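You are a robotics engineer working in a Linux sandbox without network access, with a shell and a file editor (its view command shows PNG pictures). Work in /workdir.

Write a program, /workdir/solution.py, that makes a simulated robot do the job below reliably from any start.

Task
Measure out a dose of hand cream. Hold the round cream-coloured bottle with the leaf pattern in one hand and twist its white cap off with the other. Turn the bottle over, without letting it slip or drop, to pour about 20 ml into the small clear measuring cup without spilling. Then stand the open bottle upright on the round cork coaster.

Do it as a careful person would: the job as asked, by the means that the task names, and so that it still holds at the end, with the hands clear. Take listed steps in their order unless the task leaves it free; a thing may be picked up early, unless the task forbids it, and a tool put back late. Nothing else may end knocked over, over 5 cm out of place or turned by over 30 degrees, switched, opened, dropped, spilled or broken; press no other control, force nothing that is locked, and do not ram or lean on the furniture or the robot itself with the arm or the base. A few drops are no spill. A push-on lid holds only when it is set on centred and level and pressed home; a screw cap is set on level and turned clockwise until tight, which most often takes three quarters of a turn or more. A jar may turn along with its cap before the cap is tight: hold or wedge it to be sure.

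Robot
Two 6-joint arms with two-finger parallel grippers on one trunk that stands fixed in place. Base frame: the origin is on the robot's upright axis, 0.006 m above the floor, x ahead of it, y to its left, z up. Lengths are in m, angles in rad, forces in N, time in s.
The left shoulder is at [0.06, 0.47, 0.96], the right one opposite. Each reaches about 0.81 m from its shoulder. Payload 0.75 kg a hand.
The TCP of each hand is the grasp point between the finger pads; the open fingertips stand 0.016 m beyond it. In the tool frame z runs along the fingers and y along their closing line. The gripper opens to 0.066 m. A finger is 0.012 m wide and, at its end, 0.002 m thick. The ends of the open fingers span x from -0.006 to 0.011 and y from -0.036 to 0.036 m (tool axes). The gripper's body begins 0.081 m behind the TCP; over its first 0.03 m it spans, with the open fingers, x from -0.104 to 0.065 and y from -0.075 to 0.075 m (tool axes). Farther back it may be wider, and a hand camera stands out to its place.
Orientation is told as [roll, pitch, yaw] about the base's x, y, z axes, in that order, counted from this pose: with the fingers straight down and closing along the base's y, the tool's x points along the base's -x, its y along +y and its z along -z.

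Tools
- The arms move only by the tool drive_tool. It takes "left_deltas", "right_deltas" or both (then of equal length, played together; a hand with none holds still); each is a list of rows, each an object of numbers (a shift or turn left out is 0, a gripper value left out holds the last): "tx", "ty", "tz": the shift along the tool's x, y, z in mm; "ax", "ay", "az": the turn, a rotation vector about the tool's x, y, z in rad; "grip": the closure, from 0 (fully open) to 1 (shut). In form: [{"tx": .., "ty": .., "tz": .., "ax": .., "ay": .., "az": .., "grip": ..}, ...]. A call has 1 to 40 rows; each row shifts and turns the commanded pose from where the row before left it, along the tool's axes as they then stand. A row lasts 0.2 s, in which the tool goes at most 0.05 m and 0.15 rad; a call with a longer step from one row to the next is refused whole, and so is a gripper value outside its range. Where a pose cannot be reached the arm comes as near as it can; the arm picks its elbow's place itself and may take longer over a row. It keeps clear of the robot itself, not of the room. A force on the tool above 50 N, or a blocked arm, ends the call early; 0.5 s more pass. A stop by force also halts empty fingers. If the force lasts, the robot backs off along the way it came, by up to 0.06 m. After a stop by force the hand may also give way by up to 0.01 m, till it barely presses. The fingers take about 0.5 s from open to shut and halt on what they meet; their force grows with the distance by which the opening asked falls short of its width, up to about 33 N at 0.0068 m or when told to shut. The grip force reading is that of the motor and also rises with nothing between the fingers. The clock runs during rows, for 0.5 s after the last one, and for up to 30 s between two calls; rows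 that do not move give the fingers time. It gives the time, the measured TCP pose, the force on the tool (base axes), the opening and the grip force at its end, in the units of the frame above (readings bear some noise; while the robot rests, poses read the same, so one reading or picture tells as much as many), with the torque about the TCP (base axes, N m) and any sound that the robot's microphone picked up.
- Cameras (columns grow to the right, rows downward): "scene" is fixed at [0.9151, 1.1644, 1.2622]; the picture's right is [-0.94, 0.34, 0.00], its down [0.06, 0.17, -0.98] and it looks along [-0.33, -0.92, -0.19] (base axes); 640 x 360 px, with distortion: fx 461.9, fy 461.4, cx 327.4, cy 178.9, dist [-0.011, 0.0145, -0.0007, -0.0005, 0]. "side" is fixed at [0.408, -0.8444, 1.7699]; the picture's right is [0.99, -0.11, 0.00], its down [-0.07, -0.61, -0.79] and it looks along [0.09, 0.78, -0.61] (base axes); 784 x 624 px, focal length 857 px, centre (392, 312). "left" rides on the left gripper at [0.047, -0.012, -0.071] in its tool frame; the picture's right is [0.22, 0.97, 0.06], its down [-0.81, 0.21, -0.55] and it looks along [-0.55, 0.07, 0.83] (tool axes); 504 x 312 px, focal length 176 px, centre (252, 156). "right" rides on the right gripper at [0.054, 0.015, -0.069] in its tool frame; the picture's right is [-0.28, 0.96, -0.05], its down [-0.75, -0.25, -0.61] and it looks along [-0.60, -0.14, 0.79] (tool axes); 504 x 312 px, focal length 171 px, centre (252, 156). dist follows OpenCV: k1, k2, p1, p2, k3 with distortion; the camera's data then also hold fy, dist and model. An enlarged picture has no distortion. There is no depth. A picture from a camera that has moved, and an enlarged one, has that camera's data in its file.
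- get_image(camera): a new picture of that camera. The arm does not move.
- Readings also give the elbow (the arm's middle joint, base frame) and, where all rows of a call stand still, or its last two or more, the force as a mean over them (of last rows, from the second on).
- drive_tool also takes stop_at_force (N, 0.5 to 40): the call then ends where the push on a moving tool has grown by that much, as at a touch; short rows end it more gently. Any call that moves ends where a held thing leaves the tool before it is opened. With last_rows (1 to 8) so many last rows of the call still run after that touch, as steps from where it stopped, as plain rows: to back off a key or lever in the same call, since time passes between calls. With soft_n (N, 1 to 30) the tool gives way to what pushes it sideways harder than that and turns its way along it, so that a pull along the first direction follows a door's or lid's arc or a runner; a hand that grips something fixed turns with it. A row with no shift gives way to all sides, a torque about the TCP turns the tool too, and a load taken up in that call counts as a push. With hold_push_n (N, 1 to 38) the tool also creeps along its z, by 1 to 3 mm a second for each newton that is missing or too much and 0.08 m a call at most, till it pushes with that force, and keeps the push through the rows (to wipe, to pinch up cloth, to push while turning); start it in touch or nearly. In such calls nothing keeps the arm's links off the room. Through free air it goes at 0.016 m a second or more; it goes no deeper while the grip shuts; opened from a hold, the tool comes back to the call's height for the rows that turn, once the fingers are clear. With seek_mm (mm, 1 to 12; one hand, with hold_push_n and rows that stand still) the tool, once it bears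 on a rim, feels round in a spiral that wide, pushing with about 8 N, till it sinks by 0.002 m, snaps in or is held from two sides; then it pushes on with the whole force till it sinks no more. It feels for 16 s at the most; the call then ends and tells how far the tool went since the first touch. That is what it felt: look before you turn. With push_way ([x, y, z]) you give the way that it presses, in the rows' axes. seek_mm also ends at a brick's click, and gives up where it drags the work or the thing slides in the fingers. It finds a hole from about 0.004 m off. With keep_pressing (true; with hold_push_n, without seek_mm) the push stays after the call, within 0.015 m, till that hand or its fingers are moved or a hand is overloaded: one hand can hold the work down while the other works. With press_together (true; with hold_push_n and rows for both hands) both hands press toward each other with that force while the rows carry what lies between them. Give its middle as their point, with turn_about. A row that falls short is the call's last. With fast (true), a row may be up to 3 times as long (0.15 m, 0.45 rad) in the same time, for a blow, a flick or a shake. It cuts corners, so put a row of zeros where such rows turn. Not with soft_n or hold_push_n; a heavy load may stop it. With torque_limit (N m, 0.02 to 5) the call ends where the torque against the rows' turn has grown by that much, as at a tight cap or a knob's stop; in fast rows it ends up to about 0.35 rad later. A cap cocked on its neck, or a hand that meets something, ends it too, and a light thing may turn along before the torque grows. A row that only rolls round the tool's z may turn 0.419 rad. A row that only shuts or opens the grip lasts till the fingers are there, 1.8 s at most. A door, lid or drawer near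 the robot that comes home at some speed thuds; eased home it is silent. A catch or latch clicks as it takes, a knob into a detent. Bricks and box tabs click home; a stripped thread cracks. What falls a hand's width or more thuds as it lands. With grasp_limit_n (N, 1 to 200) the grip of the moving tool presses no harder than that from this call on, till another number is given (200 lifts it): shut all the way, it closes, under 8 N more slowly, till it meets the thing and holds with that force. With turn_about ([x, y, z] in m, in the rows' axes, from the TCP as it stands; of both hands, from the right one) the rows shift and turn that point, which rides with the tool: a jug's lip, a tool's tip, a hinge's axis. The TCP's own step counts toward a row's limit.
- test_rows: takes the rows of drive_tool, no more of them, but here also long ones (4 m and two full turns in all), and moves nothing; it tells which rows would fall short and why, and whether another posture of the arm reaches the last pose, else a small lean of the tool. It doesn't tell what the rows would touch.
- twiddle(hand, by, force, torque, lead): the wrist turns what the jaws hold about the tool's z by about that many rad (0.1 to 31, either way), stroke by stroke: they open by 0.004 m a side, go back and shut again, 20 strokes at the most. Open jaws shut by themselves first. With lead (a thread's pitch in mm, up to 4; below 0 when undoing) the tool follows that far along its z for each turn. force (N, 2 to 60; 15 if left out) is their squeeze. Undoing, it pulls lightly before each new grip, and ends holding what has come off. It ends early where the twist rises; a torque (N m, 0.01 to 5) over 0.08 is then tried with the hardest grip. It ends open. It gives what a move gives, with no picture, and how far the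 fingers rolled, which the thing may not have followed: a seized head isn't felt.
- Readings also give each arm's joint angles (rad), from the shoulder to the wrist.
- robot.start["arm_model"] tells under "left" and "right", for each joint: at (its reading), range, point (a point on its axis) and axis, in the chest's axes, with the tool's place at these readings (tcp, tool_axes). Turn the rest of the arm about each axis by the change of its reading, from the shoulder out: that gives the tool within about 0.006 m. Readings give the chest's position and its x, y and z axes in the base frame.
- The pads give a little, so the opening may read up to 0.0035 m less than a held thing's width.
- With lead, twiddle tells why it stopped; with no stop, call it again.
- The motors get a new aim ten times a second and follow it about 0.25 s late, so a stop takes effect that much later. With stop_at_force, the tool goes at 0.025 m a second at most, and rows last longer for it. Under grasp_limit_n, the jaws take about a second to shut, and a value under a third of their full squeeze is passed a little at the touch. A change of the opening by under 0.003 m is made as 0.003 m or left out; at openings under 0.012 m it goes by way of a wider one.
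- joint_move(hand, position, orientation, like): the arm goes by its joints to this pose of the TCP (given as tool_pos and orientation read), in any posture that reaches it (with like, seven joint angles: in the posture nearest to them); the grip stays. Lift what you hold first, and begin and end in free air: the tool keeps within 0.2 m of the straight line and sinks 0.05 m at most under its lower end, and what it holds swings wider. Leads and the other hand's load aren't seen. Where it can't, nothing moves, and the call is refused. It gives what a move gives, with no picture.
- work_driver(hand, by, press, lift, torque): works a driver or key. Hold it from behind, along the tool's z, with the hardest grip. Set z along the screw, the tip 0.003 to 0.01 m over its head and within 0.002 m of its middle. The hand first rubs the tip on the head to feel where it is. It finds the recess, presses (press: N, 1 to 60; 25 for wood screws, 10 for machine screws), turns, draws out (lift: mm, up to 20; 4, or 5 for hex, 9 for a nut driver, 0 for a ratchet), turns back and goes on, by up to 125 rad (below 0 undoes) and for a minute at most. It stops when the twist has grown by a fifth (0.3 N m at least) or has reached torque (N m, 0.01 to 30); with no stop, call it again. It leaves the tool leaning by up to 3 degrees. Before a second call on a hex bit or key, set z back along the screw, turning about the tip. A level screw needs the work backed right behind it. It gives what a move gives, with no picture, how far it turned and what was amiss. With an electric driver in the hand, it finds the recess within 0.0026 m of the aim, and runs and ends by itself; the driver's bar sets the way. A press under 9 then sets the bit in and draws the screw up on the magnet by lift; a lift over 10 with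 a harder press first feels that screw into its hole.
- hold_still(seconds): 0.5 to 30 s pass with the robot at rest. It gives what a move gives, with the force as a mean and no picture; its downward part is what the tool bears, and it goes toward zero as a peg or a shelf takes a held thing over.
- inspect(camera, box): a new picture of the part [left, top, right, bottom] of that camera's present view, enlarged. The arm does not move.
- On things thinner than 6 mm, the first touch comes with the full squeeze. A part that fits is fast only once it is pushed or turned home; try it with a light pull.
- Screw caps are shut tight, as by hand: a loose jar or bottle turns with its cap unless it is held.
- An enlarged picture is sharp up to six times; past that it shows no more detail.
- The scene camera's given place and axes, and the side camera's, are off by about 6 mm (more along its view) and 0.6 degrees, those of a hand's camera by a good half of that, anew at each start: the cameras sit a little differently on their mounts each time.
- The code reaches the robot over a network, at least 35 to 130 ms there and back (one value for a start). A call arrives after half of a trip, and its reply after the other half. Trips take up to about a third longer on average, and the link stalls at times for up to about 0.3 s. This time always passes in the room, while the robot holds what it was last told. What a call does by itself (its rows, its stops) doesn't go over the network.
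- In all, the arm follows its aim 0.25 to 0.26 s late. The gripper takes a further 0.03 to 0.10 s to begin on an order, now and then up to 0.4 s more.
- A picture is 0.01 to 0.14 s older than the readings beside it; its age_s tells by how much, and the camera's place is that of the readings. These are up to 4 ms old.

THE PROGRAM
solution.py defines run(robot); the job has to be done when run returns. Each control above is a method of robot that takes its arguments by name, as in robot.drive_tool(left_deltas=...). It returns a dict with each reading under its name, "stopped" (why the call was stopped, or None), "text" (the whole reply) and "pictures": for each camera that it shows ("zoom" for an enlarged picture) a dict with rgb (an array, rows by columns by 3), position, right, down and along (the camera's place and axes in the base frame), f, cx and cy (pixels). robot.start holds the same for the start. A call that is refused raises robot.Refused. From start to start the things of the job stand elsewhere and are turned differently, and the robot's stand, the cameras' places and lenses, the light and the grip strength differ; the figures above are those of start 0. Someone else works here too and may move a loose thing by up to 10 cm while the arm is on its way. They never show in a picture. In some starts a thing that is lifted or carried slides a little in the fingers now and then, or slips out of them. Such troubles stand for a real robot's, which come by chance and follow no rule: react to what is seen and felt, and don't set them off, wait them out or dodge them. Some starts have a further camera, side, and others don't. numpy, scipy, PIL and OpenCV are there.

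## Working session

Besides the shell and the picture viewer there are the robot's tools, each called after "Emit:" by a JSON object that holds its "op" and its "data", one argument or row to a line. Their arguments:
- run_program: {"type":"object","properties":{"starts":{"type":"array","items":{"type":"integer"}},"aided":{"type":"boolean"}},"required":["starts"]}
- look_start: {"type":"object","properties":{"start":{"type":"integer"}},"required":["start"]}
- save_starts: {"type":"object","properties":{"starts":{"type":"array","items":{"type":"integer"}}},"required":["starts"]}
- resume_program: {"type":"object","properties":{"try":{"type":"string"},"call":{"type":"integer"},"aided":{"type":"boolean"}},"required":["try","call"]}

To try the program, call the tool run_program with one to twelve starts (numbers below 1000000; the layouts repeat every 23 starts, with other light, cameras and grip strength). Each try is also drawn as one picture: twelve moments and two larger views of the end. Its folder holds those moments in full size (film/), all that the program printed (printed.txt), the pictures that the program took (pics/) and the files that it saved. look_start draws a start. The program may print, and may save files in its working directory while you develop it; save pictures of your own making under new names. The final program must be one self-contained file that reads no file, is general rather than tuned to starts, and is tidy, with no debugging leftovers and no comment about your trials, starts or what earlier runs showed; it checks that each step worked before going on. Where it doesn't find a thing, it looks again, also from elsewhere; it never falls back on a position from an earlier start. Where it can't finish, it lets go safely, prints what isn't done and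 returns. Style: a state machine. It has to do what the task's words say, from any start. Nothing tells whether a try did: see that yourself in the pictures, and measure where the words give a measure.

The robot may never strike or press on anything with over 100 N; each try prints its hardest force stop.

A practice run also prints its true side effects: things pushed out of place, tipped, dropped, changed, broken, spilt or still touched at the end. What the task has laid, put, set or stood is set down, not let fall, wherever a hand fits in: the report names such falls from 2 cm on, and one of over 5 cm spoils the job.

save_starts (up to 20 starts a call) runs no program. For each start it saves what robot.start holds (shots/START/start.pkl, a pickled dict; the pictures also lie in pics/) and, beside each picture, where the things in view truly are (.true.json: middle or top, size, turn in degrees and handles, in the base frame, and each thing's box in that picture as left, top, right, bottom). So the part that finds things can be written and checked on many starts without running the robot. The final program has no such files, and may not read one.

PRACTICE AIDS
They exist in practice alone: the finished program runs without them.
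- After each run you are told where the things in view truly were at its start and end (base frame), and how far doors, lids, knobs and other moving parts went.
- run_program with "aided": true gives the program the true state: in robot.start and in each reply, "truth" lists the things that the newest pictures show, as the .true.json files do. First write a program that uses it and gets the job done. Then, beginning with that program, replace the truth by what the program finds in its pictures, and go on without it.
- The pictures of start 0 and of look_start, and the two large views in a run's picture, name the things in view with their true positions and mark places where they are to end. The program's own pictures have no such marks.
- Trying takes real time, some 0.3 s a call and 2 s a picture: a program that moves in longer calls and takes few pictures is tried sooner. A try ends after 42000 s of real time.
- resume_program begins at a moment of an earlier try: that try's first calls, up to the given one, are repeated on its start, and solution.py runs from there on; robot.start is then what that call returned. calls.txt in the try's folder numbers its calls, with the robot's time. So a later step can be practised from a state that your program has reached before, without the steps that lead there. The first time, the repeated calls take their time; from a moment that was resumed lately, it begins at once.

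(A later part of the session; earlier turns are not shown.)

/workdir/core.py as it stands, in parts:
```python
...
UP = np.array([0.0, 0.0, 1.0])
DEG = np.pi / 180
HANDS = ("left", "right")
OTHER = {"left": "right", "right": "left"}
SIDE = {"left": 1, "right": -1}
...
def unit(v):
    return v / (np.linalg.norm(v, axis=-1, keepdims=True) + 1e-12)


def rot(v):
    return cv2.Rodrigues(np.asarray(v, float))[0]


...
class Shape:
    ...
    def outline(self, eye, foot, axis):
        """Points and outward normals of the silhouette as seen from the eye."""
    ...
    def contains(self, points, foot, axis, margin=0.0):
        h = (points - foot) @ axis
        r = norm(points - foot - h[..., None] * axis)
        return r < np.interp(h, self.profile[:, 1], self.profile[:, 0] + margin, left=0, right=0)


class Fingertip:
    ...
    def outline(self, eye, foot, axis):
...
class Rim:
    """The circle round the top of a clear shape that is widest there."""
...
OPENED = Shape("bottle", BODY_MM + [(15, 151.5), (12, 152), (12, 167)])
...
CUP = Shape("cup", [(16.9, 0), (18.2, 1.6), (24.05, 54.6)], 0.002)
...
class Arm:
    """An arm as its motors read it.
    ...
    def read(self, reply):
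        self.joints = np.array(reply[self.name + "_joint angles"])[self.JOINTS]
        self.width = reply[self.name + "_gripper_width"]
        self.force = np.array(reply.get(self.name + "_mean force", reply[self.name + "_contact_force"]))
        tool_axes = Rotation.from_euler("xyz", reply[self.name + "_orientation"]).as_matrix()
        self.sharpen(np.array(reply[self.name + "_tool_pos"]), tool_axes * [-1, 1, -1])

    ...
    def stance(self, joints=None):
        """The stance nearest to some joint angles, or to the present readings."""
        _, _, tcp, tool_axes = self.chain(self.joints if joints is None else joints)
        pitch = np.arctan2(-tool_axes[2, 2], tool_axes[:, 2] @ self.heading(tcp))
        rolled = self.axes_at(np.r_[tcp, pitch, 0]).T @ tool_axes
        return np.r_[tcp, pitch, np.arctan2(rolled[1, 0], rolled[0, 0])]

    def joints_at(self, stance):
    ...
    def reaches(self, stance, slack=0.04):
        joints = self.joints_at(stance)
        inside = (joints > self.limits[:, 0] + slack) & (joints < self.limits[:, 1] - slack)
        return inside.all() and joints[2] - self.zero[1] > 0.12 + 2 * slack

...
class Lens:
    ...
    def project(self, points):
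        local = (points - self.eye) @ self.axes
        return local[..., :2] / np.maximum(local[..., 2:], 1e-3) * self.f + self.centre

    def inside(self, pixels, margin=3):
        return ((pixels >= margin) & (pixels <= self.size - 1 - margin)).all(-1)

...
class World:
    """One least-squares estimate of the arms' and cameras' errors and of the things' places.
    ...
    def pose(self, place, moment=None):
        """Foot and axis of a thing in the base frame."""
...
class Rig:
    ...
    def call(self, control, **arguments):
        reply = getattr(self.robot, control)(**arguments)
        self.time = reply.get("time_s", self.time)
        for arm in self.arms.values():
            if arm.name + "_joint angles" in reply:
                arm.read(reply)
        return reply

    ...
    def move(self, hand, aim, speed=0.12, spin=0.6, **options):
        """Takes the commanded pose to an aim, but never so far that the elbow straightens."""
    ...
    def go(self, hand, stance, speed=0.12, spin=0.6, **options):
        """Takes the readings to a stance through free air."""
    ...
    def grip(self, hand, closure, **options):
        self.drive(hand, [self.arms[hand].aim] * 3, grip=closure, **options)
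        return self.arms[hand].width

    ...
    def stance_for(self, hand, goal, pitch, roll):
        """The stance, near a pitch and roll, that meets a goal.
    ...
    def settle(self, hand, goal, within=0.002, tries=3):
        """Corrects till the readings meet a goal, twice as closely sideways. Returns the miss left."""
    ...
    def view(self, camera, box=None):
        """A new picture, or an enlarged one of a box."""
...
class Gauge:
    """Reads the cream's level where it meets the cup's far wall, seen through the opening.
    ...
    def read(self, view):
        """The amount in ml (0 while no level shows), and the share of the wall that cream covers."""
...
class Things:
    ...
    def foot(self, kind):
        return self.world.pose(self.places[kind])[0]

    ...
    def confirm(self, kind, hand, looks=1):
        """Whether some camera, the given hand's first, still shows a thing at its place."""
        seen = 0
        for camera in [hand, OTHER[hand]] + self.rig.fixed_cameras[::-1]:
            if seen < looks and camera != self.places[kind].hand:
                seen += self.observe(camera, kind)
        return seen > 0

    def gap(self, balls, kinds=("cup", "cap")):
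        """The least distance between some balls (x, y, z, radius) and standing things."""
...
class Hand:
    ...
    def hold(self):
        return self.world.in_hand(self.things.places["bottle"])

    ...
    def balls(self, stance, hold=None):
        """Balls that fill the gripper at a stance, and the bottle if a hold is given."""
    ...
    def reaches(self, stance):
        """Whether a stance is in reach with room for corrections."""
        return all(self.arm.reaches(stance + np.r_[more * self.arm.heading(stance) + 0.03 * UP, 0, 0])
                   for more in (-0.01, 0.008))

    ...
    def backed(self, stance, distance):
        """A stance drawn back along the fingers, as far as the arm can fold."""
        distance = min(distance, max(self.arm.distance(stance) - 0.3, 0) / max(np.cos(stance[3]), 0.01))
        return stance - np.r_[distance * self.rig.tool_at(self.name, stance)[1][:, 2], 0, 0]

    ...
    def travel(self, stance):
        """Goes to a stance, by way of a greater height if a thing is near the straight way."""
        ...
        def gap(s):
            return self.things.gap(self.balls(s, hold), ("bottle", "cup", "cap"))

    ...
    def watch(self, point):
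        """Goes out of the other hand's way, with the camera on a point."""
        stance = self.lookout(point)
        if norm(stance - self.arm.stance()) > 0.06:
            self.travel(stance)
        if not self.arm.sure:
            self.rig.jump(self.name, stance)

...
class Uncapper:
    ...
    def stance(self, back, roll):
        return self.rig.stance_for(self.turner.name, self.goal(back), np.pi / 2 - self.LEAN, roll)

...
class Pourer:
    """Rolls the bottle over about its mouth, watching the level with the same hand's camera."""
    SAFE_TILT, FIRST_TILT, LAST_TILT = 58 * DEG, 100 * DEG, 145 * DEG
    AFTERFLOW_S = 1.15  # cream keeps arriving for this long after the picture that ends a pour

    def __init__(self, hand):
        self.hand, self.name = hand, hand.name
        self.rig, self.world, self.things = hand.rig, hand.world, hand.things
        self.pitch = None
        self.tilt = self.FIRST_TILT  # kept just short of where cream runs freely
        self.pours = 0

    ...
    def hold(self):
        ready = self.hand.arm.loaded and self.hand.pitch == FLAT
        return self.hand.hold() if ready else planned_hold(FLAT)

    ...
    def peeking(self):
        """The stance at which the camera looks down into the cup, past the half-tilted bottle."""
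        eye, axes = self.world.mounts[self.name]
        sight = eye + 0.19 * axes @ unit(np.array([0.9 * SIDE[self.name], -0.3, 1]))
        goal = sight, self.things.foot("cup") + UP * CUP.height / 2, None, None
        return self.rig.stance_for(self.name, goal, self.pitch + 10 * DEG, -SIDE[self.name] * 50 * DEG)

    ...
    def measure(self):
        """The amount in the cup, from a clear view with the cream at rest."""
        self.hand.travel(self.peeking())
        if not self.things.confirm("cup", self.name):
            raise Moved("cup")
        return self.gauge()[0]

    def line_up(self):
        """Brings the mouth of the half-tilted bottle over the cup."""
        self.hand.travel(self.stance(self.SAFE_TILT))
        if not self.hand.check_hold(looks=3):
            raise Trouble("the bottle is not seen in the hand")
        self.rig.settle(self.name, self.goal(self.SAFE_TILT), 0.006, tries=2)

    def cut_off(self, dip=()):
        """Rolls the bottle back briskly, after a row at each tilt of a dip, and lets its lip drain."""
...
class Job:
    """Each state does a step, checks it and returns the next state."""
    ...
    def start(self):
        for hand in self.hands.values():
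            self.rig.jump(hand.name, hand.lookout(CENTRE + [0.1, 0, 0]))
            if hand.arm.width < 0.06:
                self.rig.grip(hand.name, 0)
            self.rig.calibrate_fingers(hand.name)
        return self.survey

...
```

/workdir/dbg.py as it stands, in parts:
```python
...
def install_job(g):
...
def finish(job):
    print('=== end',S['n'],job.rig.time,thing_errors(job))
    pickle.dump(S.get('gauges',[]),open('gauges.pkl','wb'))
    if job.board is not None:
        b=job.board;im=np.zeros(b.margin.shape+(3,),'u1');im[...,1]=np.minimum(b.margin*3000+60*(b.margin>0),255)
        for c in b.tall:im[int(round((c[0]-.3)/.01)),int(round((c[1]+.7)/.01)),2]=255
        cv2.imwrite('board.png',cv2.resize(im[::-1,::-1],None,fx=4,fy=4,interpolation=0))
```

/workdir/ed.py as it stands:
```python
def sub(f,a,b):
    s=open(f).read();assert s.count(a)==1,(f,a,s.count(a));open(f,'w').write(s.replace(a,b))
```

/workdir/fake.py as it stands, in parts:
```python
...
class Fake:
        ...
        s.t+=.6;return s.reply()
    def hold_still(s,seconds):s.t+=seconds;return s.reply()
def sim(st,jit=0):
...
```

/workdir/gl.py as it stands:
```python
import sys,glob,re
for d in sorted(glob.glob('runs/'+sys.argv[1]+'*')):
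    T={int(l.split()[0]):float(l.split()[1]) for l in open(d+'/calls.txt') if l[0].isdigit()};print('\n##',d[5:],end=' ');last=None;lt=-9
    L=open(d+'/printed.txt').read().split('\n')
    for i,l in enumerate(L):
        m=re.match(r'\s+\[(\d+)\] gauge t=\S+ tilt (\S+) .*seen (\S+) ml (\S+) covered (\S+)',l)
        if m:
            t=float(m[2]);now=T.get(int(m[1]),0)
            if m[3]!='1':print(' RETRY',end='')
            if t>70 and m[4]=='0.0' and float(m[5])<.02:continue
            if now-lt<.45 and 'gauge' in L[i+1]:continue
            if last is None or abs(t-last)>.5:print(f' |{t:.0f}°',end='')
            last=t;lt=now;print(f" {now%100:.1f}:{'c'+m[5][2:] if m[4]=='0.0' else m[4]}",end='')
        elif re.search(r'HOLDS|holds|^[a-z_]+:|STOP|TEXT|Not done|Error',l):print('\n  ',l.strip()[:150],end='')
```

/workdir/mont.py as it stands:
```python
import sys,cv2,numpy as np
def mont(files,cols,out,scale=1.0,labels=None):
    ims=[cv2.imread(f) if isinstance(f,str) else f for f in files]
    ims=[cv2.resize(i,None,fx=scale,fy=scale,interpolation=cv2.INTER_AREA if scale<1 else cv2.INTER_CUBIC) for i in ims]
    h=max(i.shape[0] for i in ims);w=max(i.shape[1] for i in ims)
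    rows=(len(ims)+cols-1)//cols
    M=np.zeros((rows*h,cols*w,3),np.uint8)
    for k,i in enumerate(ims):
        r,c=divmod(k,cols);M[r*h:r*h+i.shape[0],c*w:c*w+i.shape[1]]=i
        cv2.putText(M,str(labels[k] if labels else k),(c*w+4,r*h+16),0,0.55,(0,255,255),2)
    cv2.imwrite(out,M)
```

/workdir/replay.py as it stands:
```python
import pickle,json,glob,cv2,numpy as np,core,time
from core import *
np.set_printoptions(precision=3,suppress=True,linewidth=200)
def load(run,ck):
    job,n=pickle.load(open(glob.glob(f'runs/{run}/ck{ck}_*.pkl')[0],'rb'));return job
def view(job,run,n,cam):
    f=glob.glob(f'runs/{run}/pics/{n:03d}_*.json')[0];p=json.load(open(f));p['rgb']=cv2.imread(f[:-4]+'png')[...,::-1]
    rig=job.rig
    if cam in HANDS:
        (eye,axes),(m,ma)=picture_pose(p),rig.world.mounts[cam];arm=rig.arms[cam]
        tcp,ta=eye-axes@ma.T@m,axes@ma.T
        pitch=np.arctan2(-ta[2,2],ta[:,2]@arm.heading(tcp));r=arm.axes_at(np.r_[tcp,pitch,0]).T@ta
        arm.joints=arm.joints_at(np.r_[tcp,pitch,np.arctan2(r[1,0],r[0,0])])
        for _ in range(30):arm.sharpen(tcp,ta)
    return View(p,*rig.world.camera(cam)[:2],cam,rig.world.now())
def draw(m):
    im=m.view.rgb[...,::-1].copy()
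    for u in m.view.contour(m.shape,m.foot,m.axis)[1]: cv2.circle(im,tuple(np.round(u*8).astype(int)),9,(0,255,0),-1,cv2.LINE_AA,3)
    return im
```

View /workdir/v/a.png

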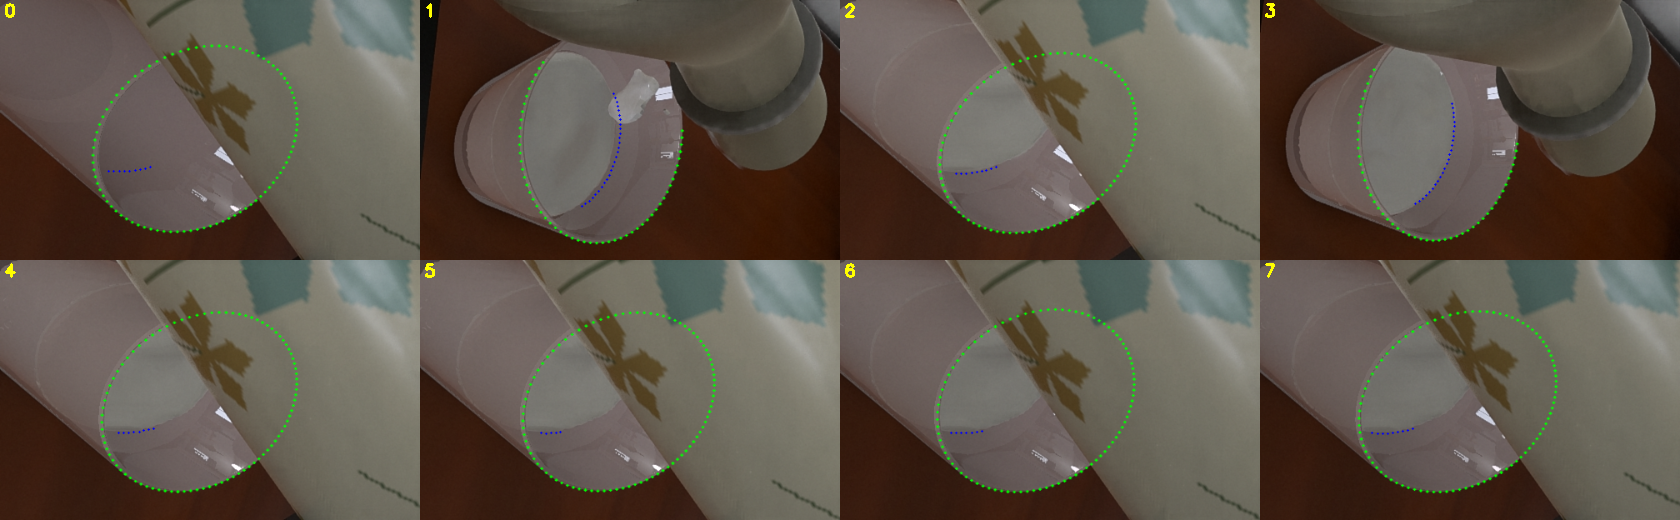

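```bash
cd /workdir && ls runs | tr '\n' ' ' | sed 's/_start/:/g'; cat > /tmp/e.py <<'EOF'
from ed import sub
sub('src/j_pour.py','''        eye, axes = self.world.mounts[self.name]
        sight = eye + 0.19 * axes @ unit(np.array([0.9 * SIDE[self.name], -0.3, 1]))
        goal = sight, self.things''','''        (eye, axes), (foot, axis) = self.world.mounts[self.name], self.hold()
        for aside in np.arange(0.75, 1.2, 0.02):
            sight = axes @ unit(np.array([aside * SIDE[self.name], -0.3, 1]))
            if abs(unit(np.cross(sight, axis)) @ (foot - eye)) > OPENED.radius + self.CLEAR:
                break
        goal = eye + 0.19 * sight, self.things''')
sub('src/j_pour.py','AFTERFLOW_S = 1.15 ','AFTERFLOW_S = 1.05 ')
EOF
python3 -c "exec(open('/tmp/e.py').read())"; cat src/[a-k]_*.py > core.py
cat > t40.py <<'EOF'
from replay import *
job=load('029_start145',209);rig=job.rig;W=rig.world;P=job.pourers['right'];print('\nhold',*P.hold())
cup=job.things.foot('cup');mounts=[W.mounts['right']];Mi=np.diag([1,-1,1])
for f in sorted(glob.glob('shots/*/start.pkl')):
    st=pickle.load(open(f,'rb'));arms={h:Arm(h,st) for h in HANDS};w=World(arms,st['pictures']);mounts.append(w.mounts['right'])
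    e,a=w.mounts['left'];mounts.append((Mi@e,Mi@a*[-1,1,1]))
def score(m):
    W.mounts['right']=m;s=P.peeking();rig.arms['right'].joints=rig.arms['right'].joints_at(s)
    lens=rig.lens('right');b=W.pose(job.things.places['bottle'])[:2];G=Gauge(lens,cup,b);k=np.searchsorted(G.MILLILITRES,[3,20])
    pts=Rim(CUP).outline(lens.eye,cup,UP)[0];hid=OPENED.contains(np.linspace(pts,lens.eye,60),*b).any(0)
    full=CUP.outline(lens.eye,cup,UP)[0];balls=P.hand.balls(s,P.hold())
    return G.open[k[0]].sum(),G.open[k[1]].sum(),100*hid.mean(),100*lens.inside(lens.project(pts)).mean(),100*lens.inside(lens.project(full)).mean(),1e3*job.things.gap(balls),1e3*(min(balls[:,2]-balls[:,3])-W.table),(s[2]-W.table)*1e3
print('cols3 cols20 hidden% rim-in% cup-in% gap floor z')
for Pourer.CLEAR in(.016,.02,.024):
    R=np.array([score(m) for m in mounts]);print(Pourer.CLEAR,'145',R[0].round(),'\n  min',R.min(0).round(),'med',np.median(R,0).round(),'max',R.max(0).round())
EOF
python3 t40.py
```

```text
003:0 005:1 006:1 006:12 006:14 006:22 007:1 007:12 008:1 009:1 010:1 011:1 012:1 013:1 014:1 015:1 016:0 016:20 017:13 017:2 017:6 017:9 018:11 018:13 018:18 018:2 018:6 018:9 019:11 019:12 019:16 019:19 019:5 019:7 020:2 021:2 022:2 023:231 023:233 023:234 023:238 023:240 023:244 026:233 026:234 026:240 026:245 026:247 026:251 026:252 026:7 027:233 027:240 027:241 027:242 027:250 027:7 028:233 028:299 028:300 028:301 028:302 028:304 028:305 028:7 029:122 029:145 029:168 029:304 029:76 029:99 
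hold [0.088 0.    0.016] [-0.986 -0.    -0.166]
cols3 cols20 hidden% rim-in% cup-in% gap floor z
0.016 145 [ 35.  35.   0. 100.  77.  62.  85. 159.] 
  min [  3.  35.   0. 100.  77.  56.  66. 140.] med [ 29.  41.   0. 100. 100.  62.  83. 158.] max [ 41.  41.   0. 100. 100.  68.  97. 172.]
0.02 145 [ 35.  35.   0. 100.  77.  62.  85. 159.] 
  min [ 15.  35.   0. 100.  75.  58.  70. 145.] med [ 33.  41.   0. 100. 100.  66.  87. 161.] max [ 41.  41.   0. 100. 100.  72. 102. 188.]
0.024 145 [ 35.  35.   0. 100.  77.  62.  85. 159.] 
  min [ 21.  35.   0. 100.  73.  58.  74. 149.] med [ 35.  41.   0. 100.  83.  69.  90. 166.] max [ 41.  41.   0. 100. 100.  77. 103. 197.]
```

```bash
cd /workdir && sed -i 's/OPENED.radius + self.CLEAR/OPENED.radius + 0.02/' src/j_pour.py && cat src/[a-k]_*.py > core.py; grep -l "dump\|spill" runs/*/solution.py | grep -v "02[6-9]" ; for r in 021_start2 022_start2; do echo $r; tail -5 runs/$r/printed.txt | cut -c1-160 | grep -v "^ *$"; ls runs/$r/pics | grep png | tail -5 | tr '\n' ' '; done; cat dev_exp.py | cut -c1-220 | head -50
```

```text
021_start2
    pourer.pour()
    ~~~~~~~~~~~^^
  File "/workdir/core.py", line 1341, in pour
    raise Trouble("no cream shows in the cup")
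core.Trouble: no cream shows in the cup
223_zoom.png 224_zoom.png 225_zoom.png 228_zoom.png 229_zoom.png 022_start2
import sys; sys.path.insert(0,'/workdir')
import core,dbg,os
from core import *
dbg.install_job(vars(core))
START=int(os.getcwd().split('start')[-1])
BACK={11:100,16:95,19:104,5:90,12:100,7:108}.get(START,100)
def let_flow(self):
    rig,name=self.rig,self.name
    tilt=106*DEG
    rig.go(name,self.stance(tilt),spin=0.7)
    while self.gauge()[2]<0.045 and tilt<120*DEG:
        tilt+=2*DEG;rig.go(name,self.stance(tilt),spin=0.4)
    arm=self.hand.arm
    rig.drive(name,[arm.aim+self.stance(BACK*DEG)-self.stance(tilt)],fast=True)
    for k in range(16):
        a=self.gauge()[1]
        if (a or 0)>16:break
        time.sleep(.12)
Pourer.let_flow=let_flow
def pour(self):
    pourer=Pourer(self.holder)
    self.hands[OTHER[pourer.name]].watch(self.things.foot("cup"))
    pourer.measure();pourer.pour();print('HOLDS',pourer.measure());self.poured=True;self.pourer=pourer.name
    return self.decide
Job.pour=pour
def empty(job):
    rig,T=job.rig,job.things;h=job.hands[job.pourer];n=h.name
    def goal(b):return np.array([0,0,b+.002]),T.foot('cup')+.04*UP,None,None
    for pitch in (38,34,30):
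        pitch*=DEG
        if h.arm.reaches(rig.stance_for(n,goal(0),pitch,0),.01):break
    h.travel(rig.stance_for(n,goal(.08),pitch,0));T.confirm('cup',n)
    for b in (.03,0):rig.go(n,rig.stance_for(n,goal(b),pitch,0),speed=.06);rig.settle(n,goal(b),.004,2)
    rig.grip(n,1,grasp_limit_n=10);rig.grip(n,1)
    s=h.backed(h.arm.aim,.1)+[0,0,.04,0,0];rig.move(n,s)
    s=s+[0,0,.04,-pitch-15*DEG,-SIDE[n]*170*DEG];rig.move(n,s,.3,1.6,fast=True)
    for k in range(2):
        rig.drive(n,[s+[0,0,.03,0,0],s]*2,fast=True);rig.view(n)
def run(robot):
    job=Job(robot)
    try:
        job.run()
        if job.stood:empty(job)
    finally: dbg.finish(job);print(' '*3000)ls: cannot access 'runs/022_start2/pics': No such file or directory
```

```bash
cd /workdir && python3 - <<'EOF'
import glob,cv2
from mont import mont
ims=[];lab=[]
for d in sorted(glob.glob('runs/019*')):
    P=open(d+'/printed.txt').read();F=sorted(glob.glob(d+'/pics/*.png'));print(d,[l for l in P.split('\n') if 'HOLDS' in l or 'Trouble' in l][-2:],F[-1][-14:])
    if 'zoom' not in F[-1]:ims.append(cv2.imread(F[-1]));lab.append(d[9:])
mont(ims,3,'v/a.png',labels=lab)
EOF
```

```text
runs/019_start11 ['HOLDS None'] s/229_left.png
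runs/019_start12 ['HOLDS None'] s/192_left.png
runs/019_start16 ["pour: Trouble('out of reach')", 'HOLDS 10.49403153000921'] /241_right.png
runs/019_start19 ['HOLDS 19.080183803184315'] /191_right.png
runs/019_start5 ['HOLDS None'] /193_right.png
runs/019_start7 ['HOLDS 19.313669004122353'] s/175_zoom.png
```

View /workdir/v/a.png

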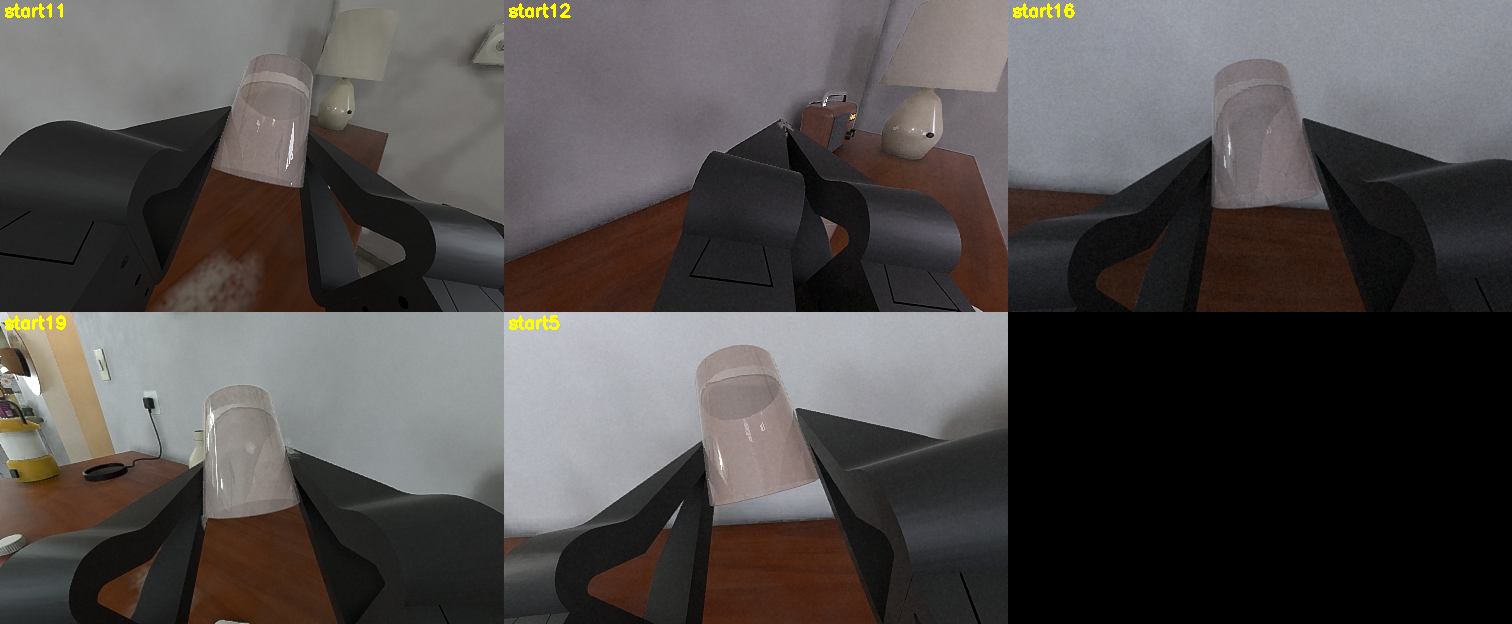

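```bash
cd /workdir && cat > dev_cal.py <<'EOF'
import sys; sys.path.insert(0,'/workdir')
import core,dbg,os
from core import *
dbg.install_job(vars(core))
START=int(os.getcwd().split('start')[-1])
CAL={302:(120,8),300:(119,9),305:(118,11),99:(118,9)};BESIDE=False
def burst(job):
    rig,h=job.rig,job.holder;P=job.pourers[h.name];job.hands[OTHER[h.name]].watch(job.things.foot('cup'))
    P.measure();P.line_up();tilt,rows=CAL[START]
    if BESIDE:
        st=P.stance;R=rot(UP*-.16*SIDE[h.name]);o=h.arm.shoulder
        P.stance=lambda t:np.r_[o+R@(st(t)[:3]-o),st(t)[3:]];h.travel(P.stance(P.SAFE_TILT))
    rig.go(h.name,P.stance(100*DEG));rig.call('hold_still',seconds=4)
    P.cut_off([*np.linspace(100*DEG,tilt*DEG,4)]+[tilt*DEG]*rows)
    if BESIDE:rig.call('hold_still',seconds=2);return None
    print('HOLDS',P.measure(),P.measure());job.poured=True;job.pourer=h.name
    return job.decide
def empty(job):
    rig,T=job.rig,job.things;h=job.hands[job.pourer];n=h.name
    def goal(b):return np.array([0,0,b+.002]),T.foot('cup')+.036*UP,None,None
    for pitch in (38,34,30,26):
        pitch*=DEG
        if h.arm.reaches(rig.stance_for(n,goal(0),pitch,0),.02):break
    h.travel(rig.stance_for(n,goal(.08),pitch,0));T.confirm('cup',n)
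    for b in (.03,0):rig.go(n,rig.stance_for(n,goal(b),pitch,0),speed=.06);rig.settle(n,goal(b),.004,2)
    rig.grip(n,1,grasp_limit_n=10);rig.grip(n,1)
    s=h.backed(h.arm.aim,.1)+[0,0,.04,0,0];rig.move(n,s)
    s=s+[0,0,.04,-pitch-15*DEG,-SIDE[n]*150*DEG];rig.move(n,s,.3,1.6,fast=True);rig.call('hold_still',seconds=20);rig.view(n)
if START in CAL:Job.pour=burst
def run(robot):
    job=Job(robot)
    try:
        job.run()
        if START in CAL and job.stood:empty(job)
    finally: dbg.finish(job);print(' '*3000)
EOF
cp dev_cal.py solution.py; for a in "0" "1 g"; do python3 fake.py $a 2>&1 | grep "TROU\|UNRE\|Error" | head -3; done
```

```text
(no output)
```

Emit:
{"op": "run_program", "data": {
  "starts": [302,300,305,99,145,307,308,310],
  "aided": true
}}

```text
start 302: the program ran to its end; ended at 229 s after 172 calls; force stops 0; side effects: dose cup tipped; spilled 15 ml or g; dose cup was pushed out of place; dose cup is still touched; something was spilt; picture: runs/030_start302/film.png
truly, at the start (base frame, m): hand cream bottle middle [0.527, 0.127, 0.97], turned 58.0 degrees; measuring cup middle [0.628, -0.15, 0.913], turned -161.0 degrees; cork coaster middle [0.742, 0.139, 0.888], turned -1.0 degrees; lid middle [0.527, 0.127, 1.049], turned 58.0 degrees; radio volume knob middle [0.658, -0.605, 0.941], turned to 0.0 degrees (shut 0.0, open 270.0); table lamp middle [0.55, -0.789, 1.096], turned -96.0 degrees
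truly, at the end (base frame, m): hand cream bottle middle [0.743, 0.137, 0.974], turned 66.0 degrees; measuring cup middle [0.567, -0.174, 1.077], turned -160.0 degrees; cork coaster middle [0.745, 0.138, 0.888], turned -1.0 degrees; third sideboard drawer middle [0.494, -0.334, 0.748], slid to 0.0 (shut 0.0, open 0.288); lid middle [0.438, 0.159, 0.894], turned -121.0 degrees; radio middle [0.709, -0.554, 0.982], turned -90.0 degrees
truly, parts that move: radio volume knob turns from 0 (shut) to 270 (open) degrees: 0 at the start, 0 to 0 on the way, 0 at the end; second sideboard drawer slides from 0 (shut) to 288 (open) mm: 0 at the start, 0 to 0 on the way, 0 at the end; first sideboard drawer slides from 0 (shut) to 288 (open) mm: 0 at the start, 0 to 0 on the way, 0 at the end; third sideboard drawer slides from 0 (shut) to 288 (open) mm: 0 at the start, 0 to 0 on the way, 0 at the end

start 300: the program ran to its end; ended at 224 s after 166 calls; force stops 0; side effects: dose cup tipped; spilled 17 ml or g; dose cup was pushed out of place; dose cup is still touched; something was spilt; picture: runs/030_start300/film.png
truly, at the start (base frame, m): hand cream bottle middle [0.473, -0.033, 0.962], turned -23.0 degrees; measuring cup middle [0.62, -0.16, 0.906], turned 147.0 degrees; cork coaster middle [0.703, 0.116, 0.88], turned 76.0 degrees; lid middle [0.473, -0.033, 1.041], turned -23.0 degrees
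truly, at the end (base frame, m): hand cream bottle middle [0.704, 0.115, 0.967], turned -13.0 degrees; measuring cup middle [0.554, -0.198, 1.064], turned -104.0 degrees; cork coaster middle [0.703, 0.116, 0.88], turned 76.0 degrees; third sideboard drawer middle [0.555, -0.353, 0.74], slid to 0.0 (shut 0.0, open 0.288); radio middle [0.748, -0.488, 0.974], turned -91.0 degrees; lid middle [0.437, 0.153, 0.886], turned 158.0 degrees; second sideboard drawer middle [0.524, 0.071, 0.74], slid to 0.0 (shut 0.0, open 0.288); radio tuning knob middle [0.695, -0.586, 0.934], turned to 0.0 degrees (shut 0.0, open 270.0); rechargeable lantern middle [0.443, 0.626, 0.993], turned -34.0 degrees; lantern switch middle [0.415, 0.585, 0.913], turned to -7.0 degrees (shut -7.0, open 7.0)
truly, parts that move: second sideboard drawer slides from 0 (shut) to 288 (open) mm: 0 at the start, 0 to 0 on the way, 0 at the end; third sideboard drawer slides from 0 (shut) to 288 (open) mm: 0 at the start, 0 to 0 on the way, 0 at the end; first sideboard drawer slides from 0 (shut) to 288 (open) mm: 0 at the start, 0 to 0 on the way, 0 at the end; lantern switch turns from -7 (shut) to 7 (open) degrees: -7 at the start, -7 to -7 on the way, -7 at the end; radio volume knob turns from 0 (shut) to 270 (open) degrees: 0 at the start, 0 to 0 on the way, 0 at the end; radio tuning knob turns from 0 (shut) to 270 (open) degrees: 0 at the start, 0 to 0 on the way, 0 at the end

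start 305: the program ran to its end; ended at 209 s after 152 calls; force stops 0; side effects: dose cup tipped; spilled 15 ml or g; dose cup was pushed out of place; dose cup is still touched; something was spilt; picture: runs/030_start305/film.png
truly, at the start (base frame, m): hand cream bottle middle [0.687, 0.153, 0.96], turned 66.0 degrees; measuring cup middle [0.526, 0.136, 0.904], turned 0.0 degrees; cork coaster middle [0.679, 0.286, 0.879], turned -49.0 degrees; ceiling fan dial middle [0.22, -0.784, 1.246], turned to 0.0 degrees (shut 0.0, open 120.0); table lamp switch middle [0.647, -0.527, 0.969], slid to -0.0 (shut 0.0, open 0.002); lid middle [0.687, 0.153, 1.04], turned 66.0 degrees
truly, at the end (base frame, m): hand cream bottle middle [0.679, 0.283, 0.965], turned 73.0 degrees; measuring cup middle [0.462, 0.158, 1.067], turned -56.0 degrees; cork coaster middle [0.681, 0.286, 0.879], turned -50.0 degrees; lid middle [0.461, -0.161, 0.884], turned -170.0 degrees; second sideboard drawer middle [0.579, 0.326, 0.739], slid to 0.0 (shut 0.0, open 0.288); third sideboard drawer middle [0.571, -0.099, 0.739], slid to 0.0 (shut 0.0, open 0.288)
truly, parts that move: ceiling fan dial turns from 0 (shut) to 120 (open) degrees: 0 at the start, 0 to 0 on the way, 0 at the end; table lamp switch slides from 0 (shut) to 2 (open) mm: -0 at the start, -0 to -0 on the way, -0 at the end; second sideboard drawer slides from 0 (shut) to 288 (open) mm: 0 at the start, 0 to 0 on the way, 0 at the end; third sideboard drawer slides from 0 (shut) to 288 (open) mm: 0 at the start, 0 to 0 on the way, 0 at the end; radio volume knob turns from 0 (shut) to 270 (open) degrees: 0 at the start, 0 to 0 on the way, 0 at the end; radio tuning knob turns from 0 (shut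) to 270 (open) degrees: 0 at the start, 0 to 0 on the way, 0 at the end; fourth sideboard drawer slides from 0 (shut) to 288 (open) mm: -0 at the start, -0 to -0 on the way, -0 at the end

start 99: the program ran to its end; ended at 204 s after 147 calls; force stops 0; side effects: dose cup tipped; spilled 13 ml or g; dose cup was pushed out of place; dose cup is still touched; something was spilt; picture: runs/030_start99/film.png
truly, at the start (base frame, m): hand cream bottle middle [0.434, -0.044, 0.96], turned 22.0 degrees; measuring cup middle [0.741, -0.199, 0.903], turned 148.0 degrees; cork coaster middle [0.545, 0.021, 0.878], turned 15.0 degrees; lid middle [0.434, -0.044, 1.039], turned 22.0 degrees; rechargeable lantern middle [0.422, 0.555, 0.991], turned -72.0 degrees; lantern switch middle [0.375, 0.541, 0.911], turned to -7.0 degrees (shut -7.0, open 7.0); lantern dock middle [0.598, 0.501, 0.886], turned -84.0 degrees
truly, at the end (base frame, m): hand cream bottle middle [0.549, 0.021, 0.964], turned 18.0 degrees; measuring cup middle [0.674, -0.232, 1.06], turned -120.0 degrees; cork coaster middle [0.547, 0.022, 0.878], turned 15.0 degrees; radio middle [0.792, -0.47, 0.972], turned -98.0 degrees; radio volume knob middle [0.734, -0.515, 0.931], turned to 0.0 degrees (shut 0.0, open 270.0); third sideboard drawer middle [0.582, -0.338, 0.738], slid to 0.0 (shut 0.0, open 0.288); radio tuning knob middle [0.728, -0.561, 0.931], turned to 0.0 degrees (shut 0.0, open 270.0); lid middle [0.44, 0.157, 0.884], turned -156.0 degrees
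truly, parts that move: lantern switch turns from -7 (shut) to 7 (open) degrees: -7 at the start, -7 to -7 on the way, -7 at the end; second sideboard drawer slides from 0 (shut) to 288 (open) mm: 0 at the start, 0 to 0 on the way, 0 at the end; third sideboard drawer slides from 0 (shut) to 288 (open) mm: 0 at the start, 0 to 0 on the way, 0 at the end; first sideboard drawer slides from 0 (shut) to 288 (open) mm: 0 at the start, 0 to 0 on the way, 0 at the end; radio volume knob turns from 0 (shut) to 270 (open) degrees: 0 at the start, 0 to 0 on the way, 0 at the end; radio tuning knob turns from 0 (shut) to 270 (open) degrees: 0 at the start, 0 to 0 on the way, 0 at the end

start 145: the program ran to its end; ended at 175 s after 202 calls; force stops 0; side effects: none; picture: runs/030_start145/film.png
truly, at the start (base frame, m): hand cream bottle middle [0.434, -0.044, 0.96], turned 22.0 degrees; measuring cup middle [0.741, -0.198, 0.903], turned 148.0 degrees; cork coaster middle [0.545, 0.021, 0.878], turned 15.0 degrees; lid middle [0.434, -0.044, 1.039], turned 22.0 degrees; rechargeable lantern middle [0.422, 0.556, 0.991], turned -72.0 degrees; lantern switch middle [0.375, 0.541, 0.911], turned to -7.0 degrees (shut -7.0, open 7.0); lantern dock middle [0.598, 0.501, 0.886], turned -84.0 degrees
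truly, at the end (base frame, m): hand cream bottle middle [0.548, 0.021, 0.964], turned 19.0 degrees; measuring cup middle [0.741, -0.198, 0.903], turned 148.0 degrees; cork coaster middle [0.547, 0.022, 0.878], turned 15.0 degrees; lid middle [0.434, 0.158, 0.884], turned -157.0 degrees
truly, parts that move: lantern switch turns from -7 (shut) to 7 (open) degrees: -7 at the start, -7 to -7 on the way, -7 at the end; second sideboard drawer slides from 0 (shut) to 288 (open) mm: 0 at the start, 0 to 0 on the way, 0 at the end; third sideboard drawer slides from 0 (shut) to 288 (open) mm: 0 at the start, 0 to 0 on the way, 0 at the end; first sideboard drawer slides from 0 (shut) to 288 (open) mm: 0 at the start, 0 to 0 on the way, 0 at the end; radio volume knob turns from 0 (shut) to 270 (open) degrees: 0 at the start, 0 to 0 on the way, 0 at the end; radio tuning knob turns from 0 (shut) to 270 (open) degrees: 0 at the start, 0 to 0 on the way, 0 at the end

start 307: the program ran to its end; ended at 228 s after 235 calls; force stops 0; side effects: none; picture: runs/030_start307/film.png
truly, at the start (base frame, m): hand cream bottle middle [0.616, 0.055, 0.958], turned -168.0 degrees; measuring cup middle [0.593, -0.271, 0.902], turned 9.0 degrees; cork coaster middle [0.577, 0.204, 0.877], turned 0.0 degrees; lid middle [0.616, 0.055, 1.038], turned -168.0 degrees
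truly, at the end (base frame, m): hand cream bottle middle [0.579, 0.202, 0.963], turned -155.0 degrees; measuring cup middle [0.593, -0.271, 0.902], turned 9.0 degrees; cork coaster middle [0.579, 0.203, 0.876], turned 0.0 degrees; lid middle [0.44, 0.158, 0.882], turned 17.0 degrees
truly, parts that move: second sideboard drawer slides from 0 (shut) to 288 (open) mm: 0 at the start, 0 to 0 on the way, 0 at the end; third sideboard drawer slides from 0 (shut) to 288 (open) mm: 0 at the start, 0 to 0 on the way, 0 at the end; first sideboard drawer slides from 0 (shut) to 288 (open) mm: 0 at the start, 0 to 0 on the way, 0 at the end; radio volume knob turns from 0 (shut) to 270 (open) degrees: 0 at the start, 0 to 0 on the way, 0 at the end; radio tuning knob turns from 0 (shut) to 270 (open) degrees: 0 at the start, 0 to 0 on the way, 0 at the end

start 308: the program ran to its end; ended at 174 s after 219 calls; force stops 0; side effects: none; picture: runs/030_start308/film.png
truly, at the start (base frame, m): hand cream bottle middle [0.488, 0.114, 0.96], turned 118.0 degrees; measuring cup middle [0.572, -0.043, 0.904], turned 96.0 degrees; cork coaster middle [0.685, 0.077, 0.879], turned -97.0 degrees; lid middle [0.488, 0.114, 1.04], turned 118.0 degrees; lantern switch middle [0.479, 0.644, 0.912], turned to -7.0 degrees (shut -7.0, open 7.0); rechargeable lantern middle [0.518, 0.615, 0.991], turned -126.0 degrees
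truly, at the end (base frame, m): hand cream bottle middle [0.687, 0.081, 0.965], turned 119.0 degrees; measuring cup middle [0.572, -0.043, 0.904], turned 96.0 degrees; cork coaster middle [0.685, 0.076, 0.879], turned -97.0 degrees; lid middle [0.493, -0.246, 0.884], turned -121.0 degrees
truly, parts that move: lantern switch turns from -7 (shut) to 7 (open) degrees: -7 at the start, -7 to -7 on the way, -7 at the end; second sideboard drawer slides from 0 (shut) to 288 (open) mm: 0 at the start, 0 to 0 on the way, 0 at the end; third sideboard drawer slides from 0 (shut) to 288 (open) mm: 0 at the start, 0 to 0 on the way, 0 at the end; radio volume knob turns from 0 (shut) to 270 (open) degrees: 0 at the start, 0 to 0 on the way, 0 at the end; radio tuning knob turns from 0 (shut) to 270 (open) degrees: 0 at the start, 0 to 0 on the way, 0 at the end

start 310: the program ran to its end; ended at 207 s after 202 calls; force stops 0; side effects: none; picture: runs/030_start310/film.png
truly, at the start (base frame, m): hand cream bottle middle [0.636, -0.08, 0.972], turned -66.0 degrees; measuring cup middle [0.501, -0.127, 0.916], turned 151.0 degrees; cork coaster middle [0.701, 0.085, 0.891], turned -8.0 degrees; table lamp switch middle [0.488, -0.827, 0.981], slid to -0.0 (shut 0.0, open 0.002); rechargeable lantern middle [0.557, 0.632, 1.003], turned -151.0 degrees; lantern switch middle [0.533, 0.675, 0.924], turned to -7.0 degrees (shut -7.0, open 7.0); ceiling fan dial middle [0.127, -1.062, 1.258], turned to 0.0 degrees (shut 0.0, open 120.0); table lamp middle [0.553, -0.879, 1.098], turned -129.0 degrees; lantern dock middle [0.657, 0.432, 0.898], turned -94.0 degrees
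truly, at the end (base frame, m): hand cream bottle middle [0.701, 0.084, 0.977], turned -42.0 degrees; measuring cup middle [0.501, -0.127, 0.916], turned 151.0 degrees; cork coaster middle [0.702, 0.084, 0.891], turned -8.0 degrees; lid middle [0.419, -0.322, 0.896], turned 70.0 degrees
truly, parts that move: table lamp switch slides from 0 (shut) to 2 (open) mm: -0 at the start, -0 to -0 on the way, -0 at the end; lantern switch turns from -7 (shut) to 7 (open) degrees: -7 at the start, -7 to -7 on the way, -7 at the end; ceiling fan dial turns from 0 (shut) to 120 (open) degrees: 0 at the start, 0 to 0 on the way, 0 at the end; second sideboard drawer slides from 0 (shut) to 288 (open) mm: 0 at the start, 0 to 0 on the way, 0 at the end; third sideboard drawer slides from 0 (shut) to 288 (open) mm: 0 at the start, 0 to 0 on the way, 0 at the end; first sideboard drawer slides from 0 (shut) to 288 (open) mm: 0 at the start, 0 to 0 on the way, 0 at the end
```

```bash
cd /workdir && python3 gl.py 030 | cut -c1-260; sed -i 's/BESIDE=False/BESIDE=True/' dev_cal.py; cp dev_cal.py solution.py
```

```text
## 030_start145  |52° 23.9:c00 |118° 46.5:c26 47.0:2.9 47.5:5.4 48.1:7.8 48.6:9.8 49.1:12.2 49.6:13.1 49.9:14.9 |52° 53.8:20.8
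   The cup holds 20.8 ml.
## 030_start300  |50° 20.3:c00 |48° 35.2:21.5 36.3:21.5
   HOLDS 21.475059830858143 21.520873758955137
## 030_start302  |48° 23.6:c01 |49° 39.3:19.5 40.3:19.5
   HOLDS 19.475920059612292 19.476517462651042
## 030_start305  |44° 31.6:c00 48.0:17.4 49.1:17.6
   HOLDS 17.380921131858116 17.577751026205743
## 030_start307  |52° 35.7:c00 |116° 58.1:c14 58.6:c04 59.2:c03 59.8:c11 60.3:c20 60.8:0.8 61.3:2.8 61.9:5.4 62.4:6.4 63.1:8.8 63.6:9.9 64.2:11.3 64.7:12.5 65.3:14.4 65.8:15.2 |51° 69.8:20.9
   The cup holds 20.9 ml.
## 030_start308  |50° 21.6:c00 |118° 44.2:c08 44.7:0.1 45.2:1.8 45.7:5.1 46.2:7.8 46.7:10.9 47.2:12.8 47.3:13.7 |50° 50.9:19.1
   The cup holds 19.1 ml.
## 030_start310  |50° 59.5:c00 |110° 76.0:c07 76.5:0.1 77.1:1.8 77.7:4.6 78.2:7.4 78.7:9.7 79.3:11.9 79.9:14.8 |49° 83.5:22.7
   The cup holds 22.7 ml.
## 030_start99  |52° 26.9:c00 43.8:18.0 45.3:19.7
   HOLDS 17.97932181128247 19.707247907265206
```

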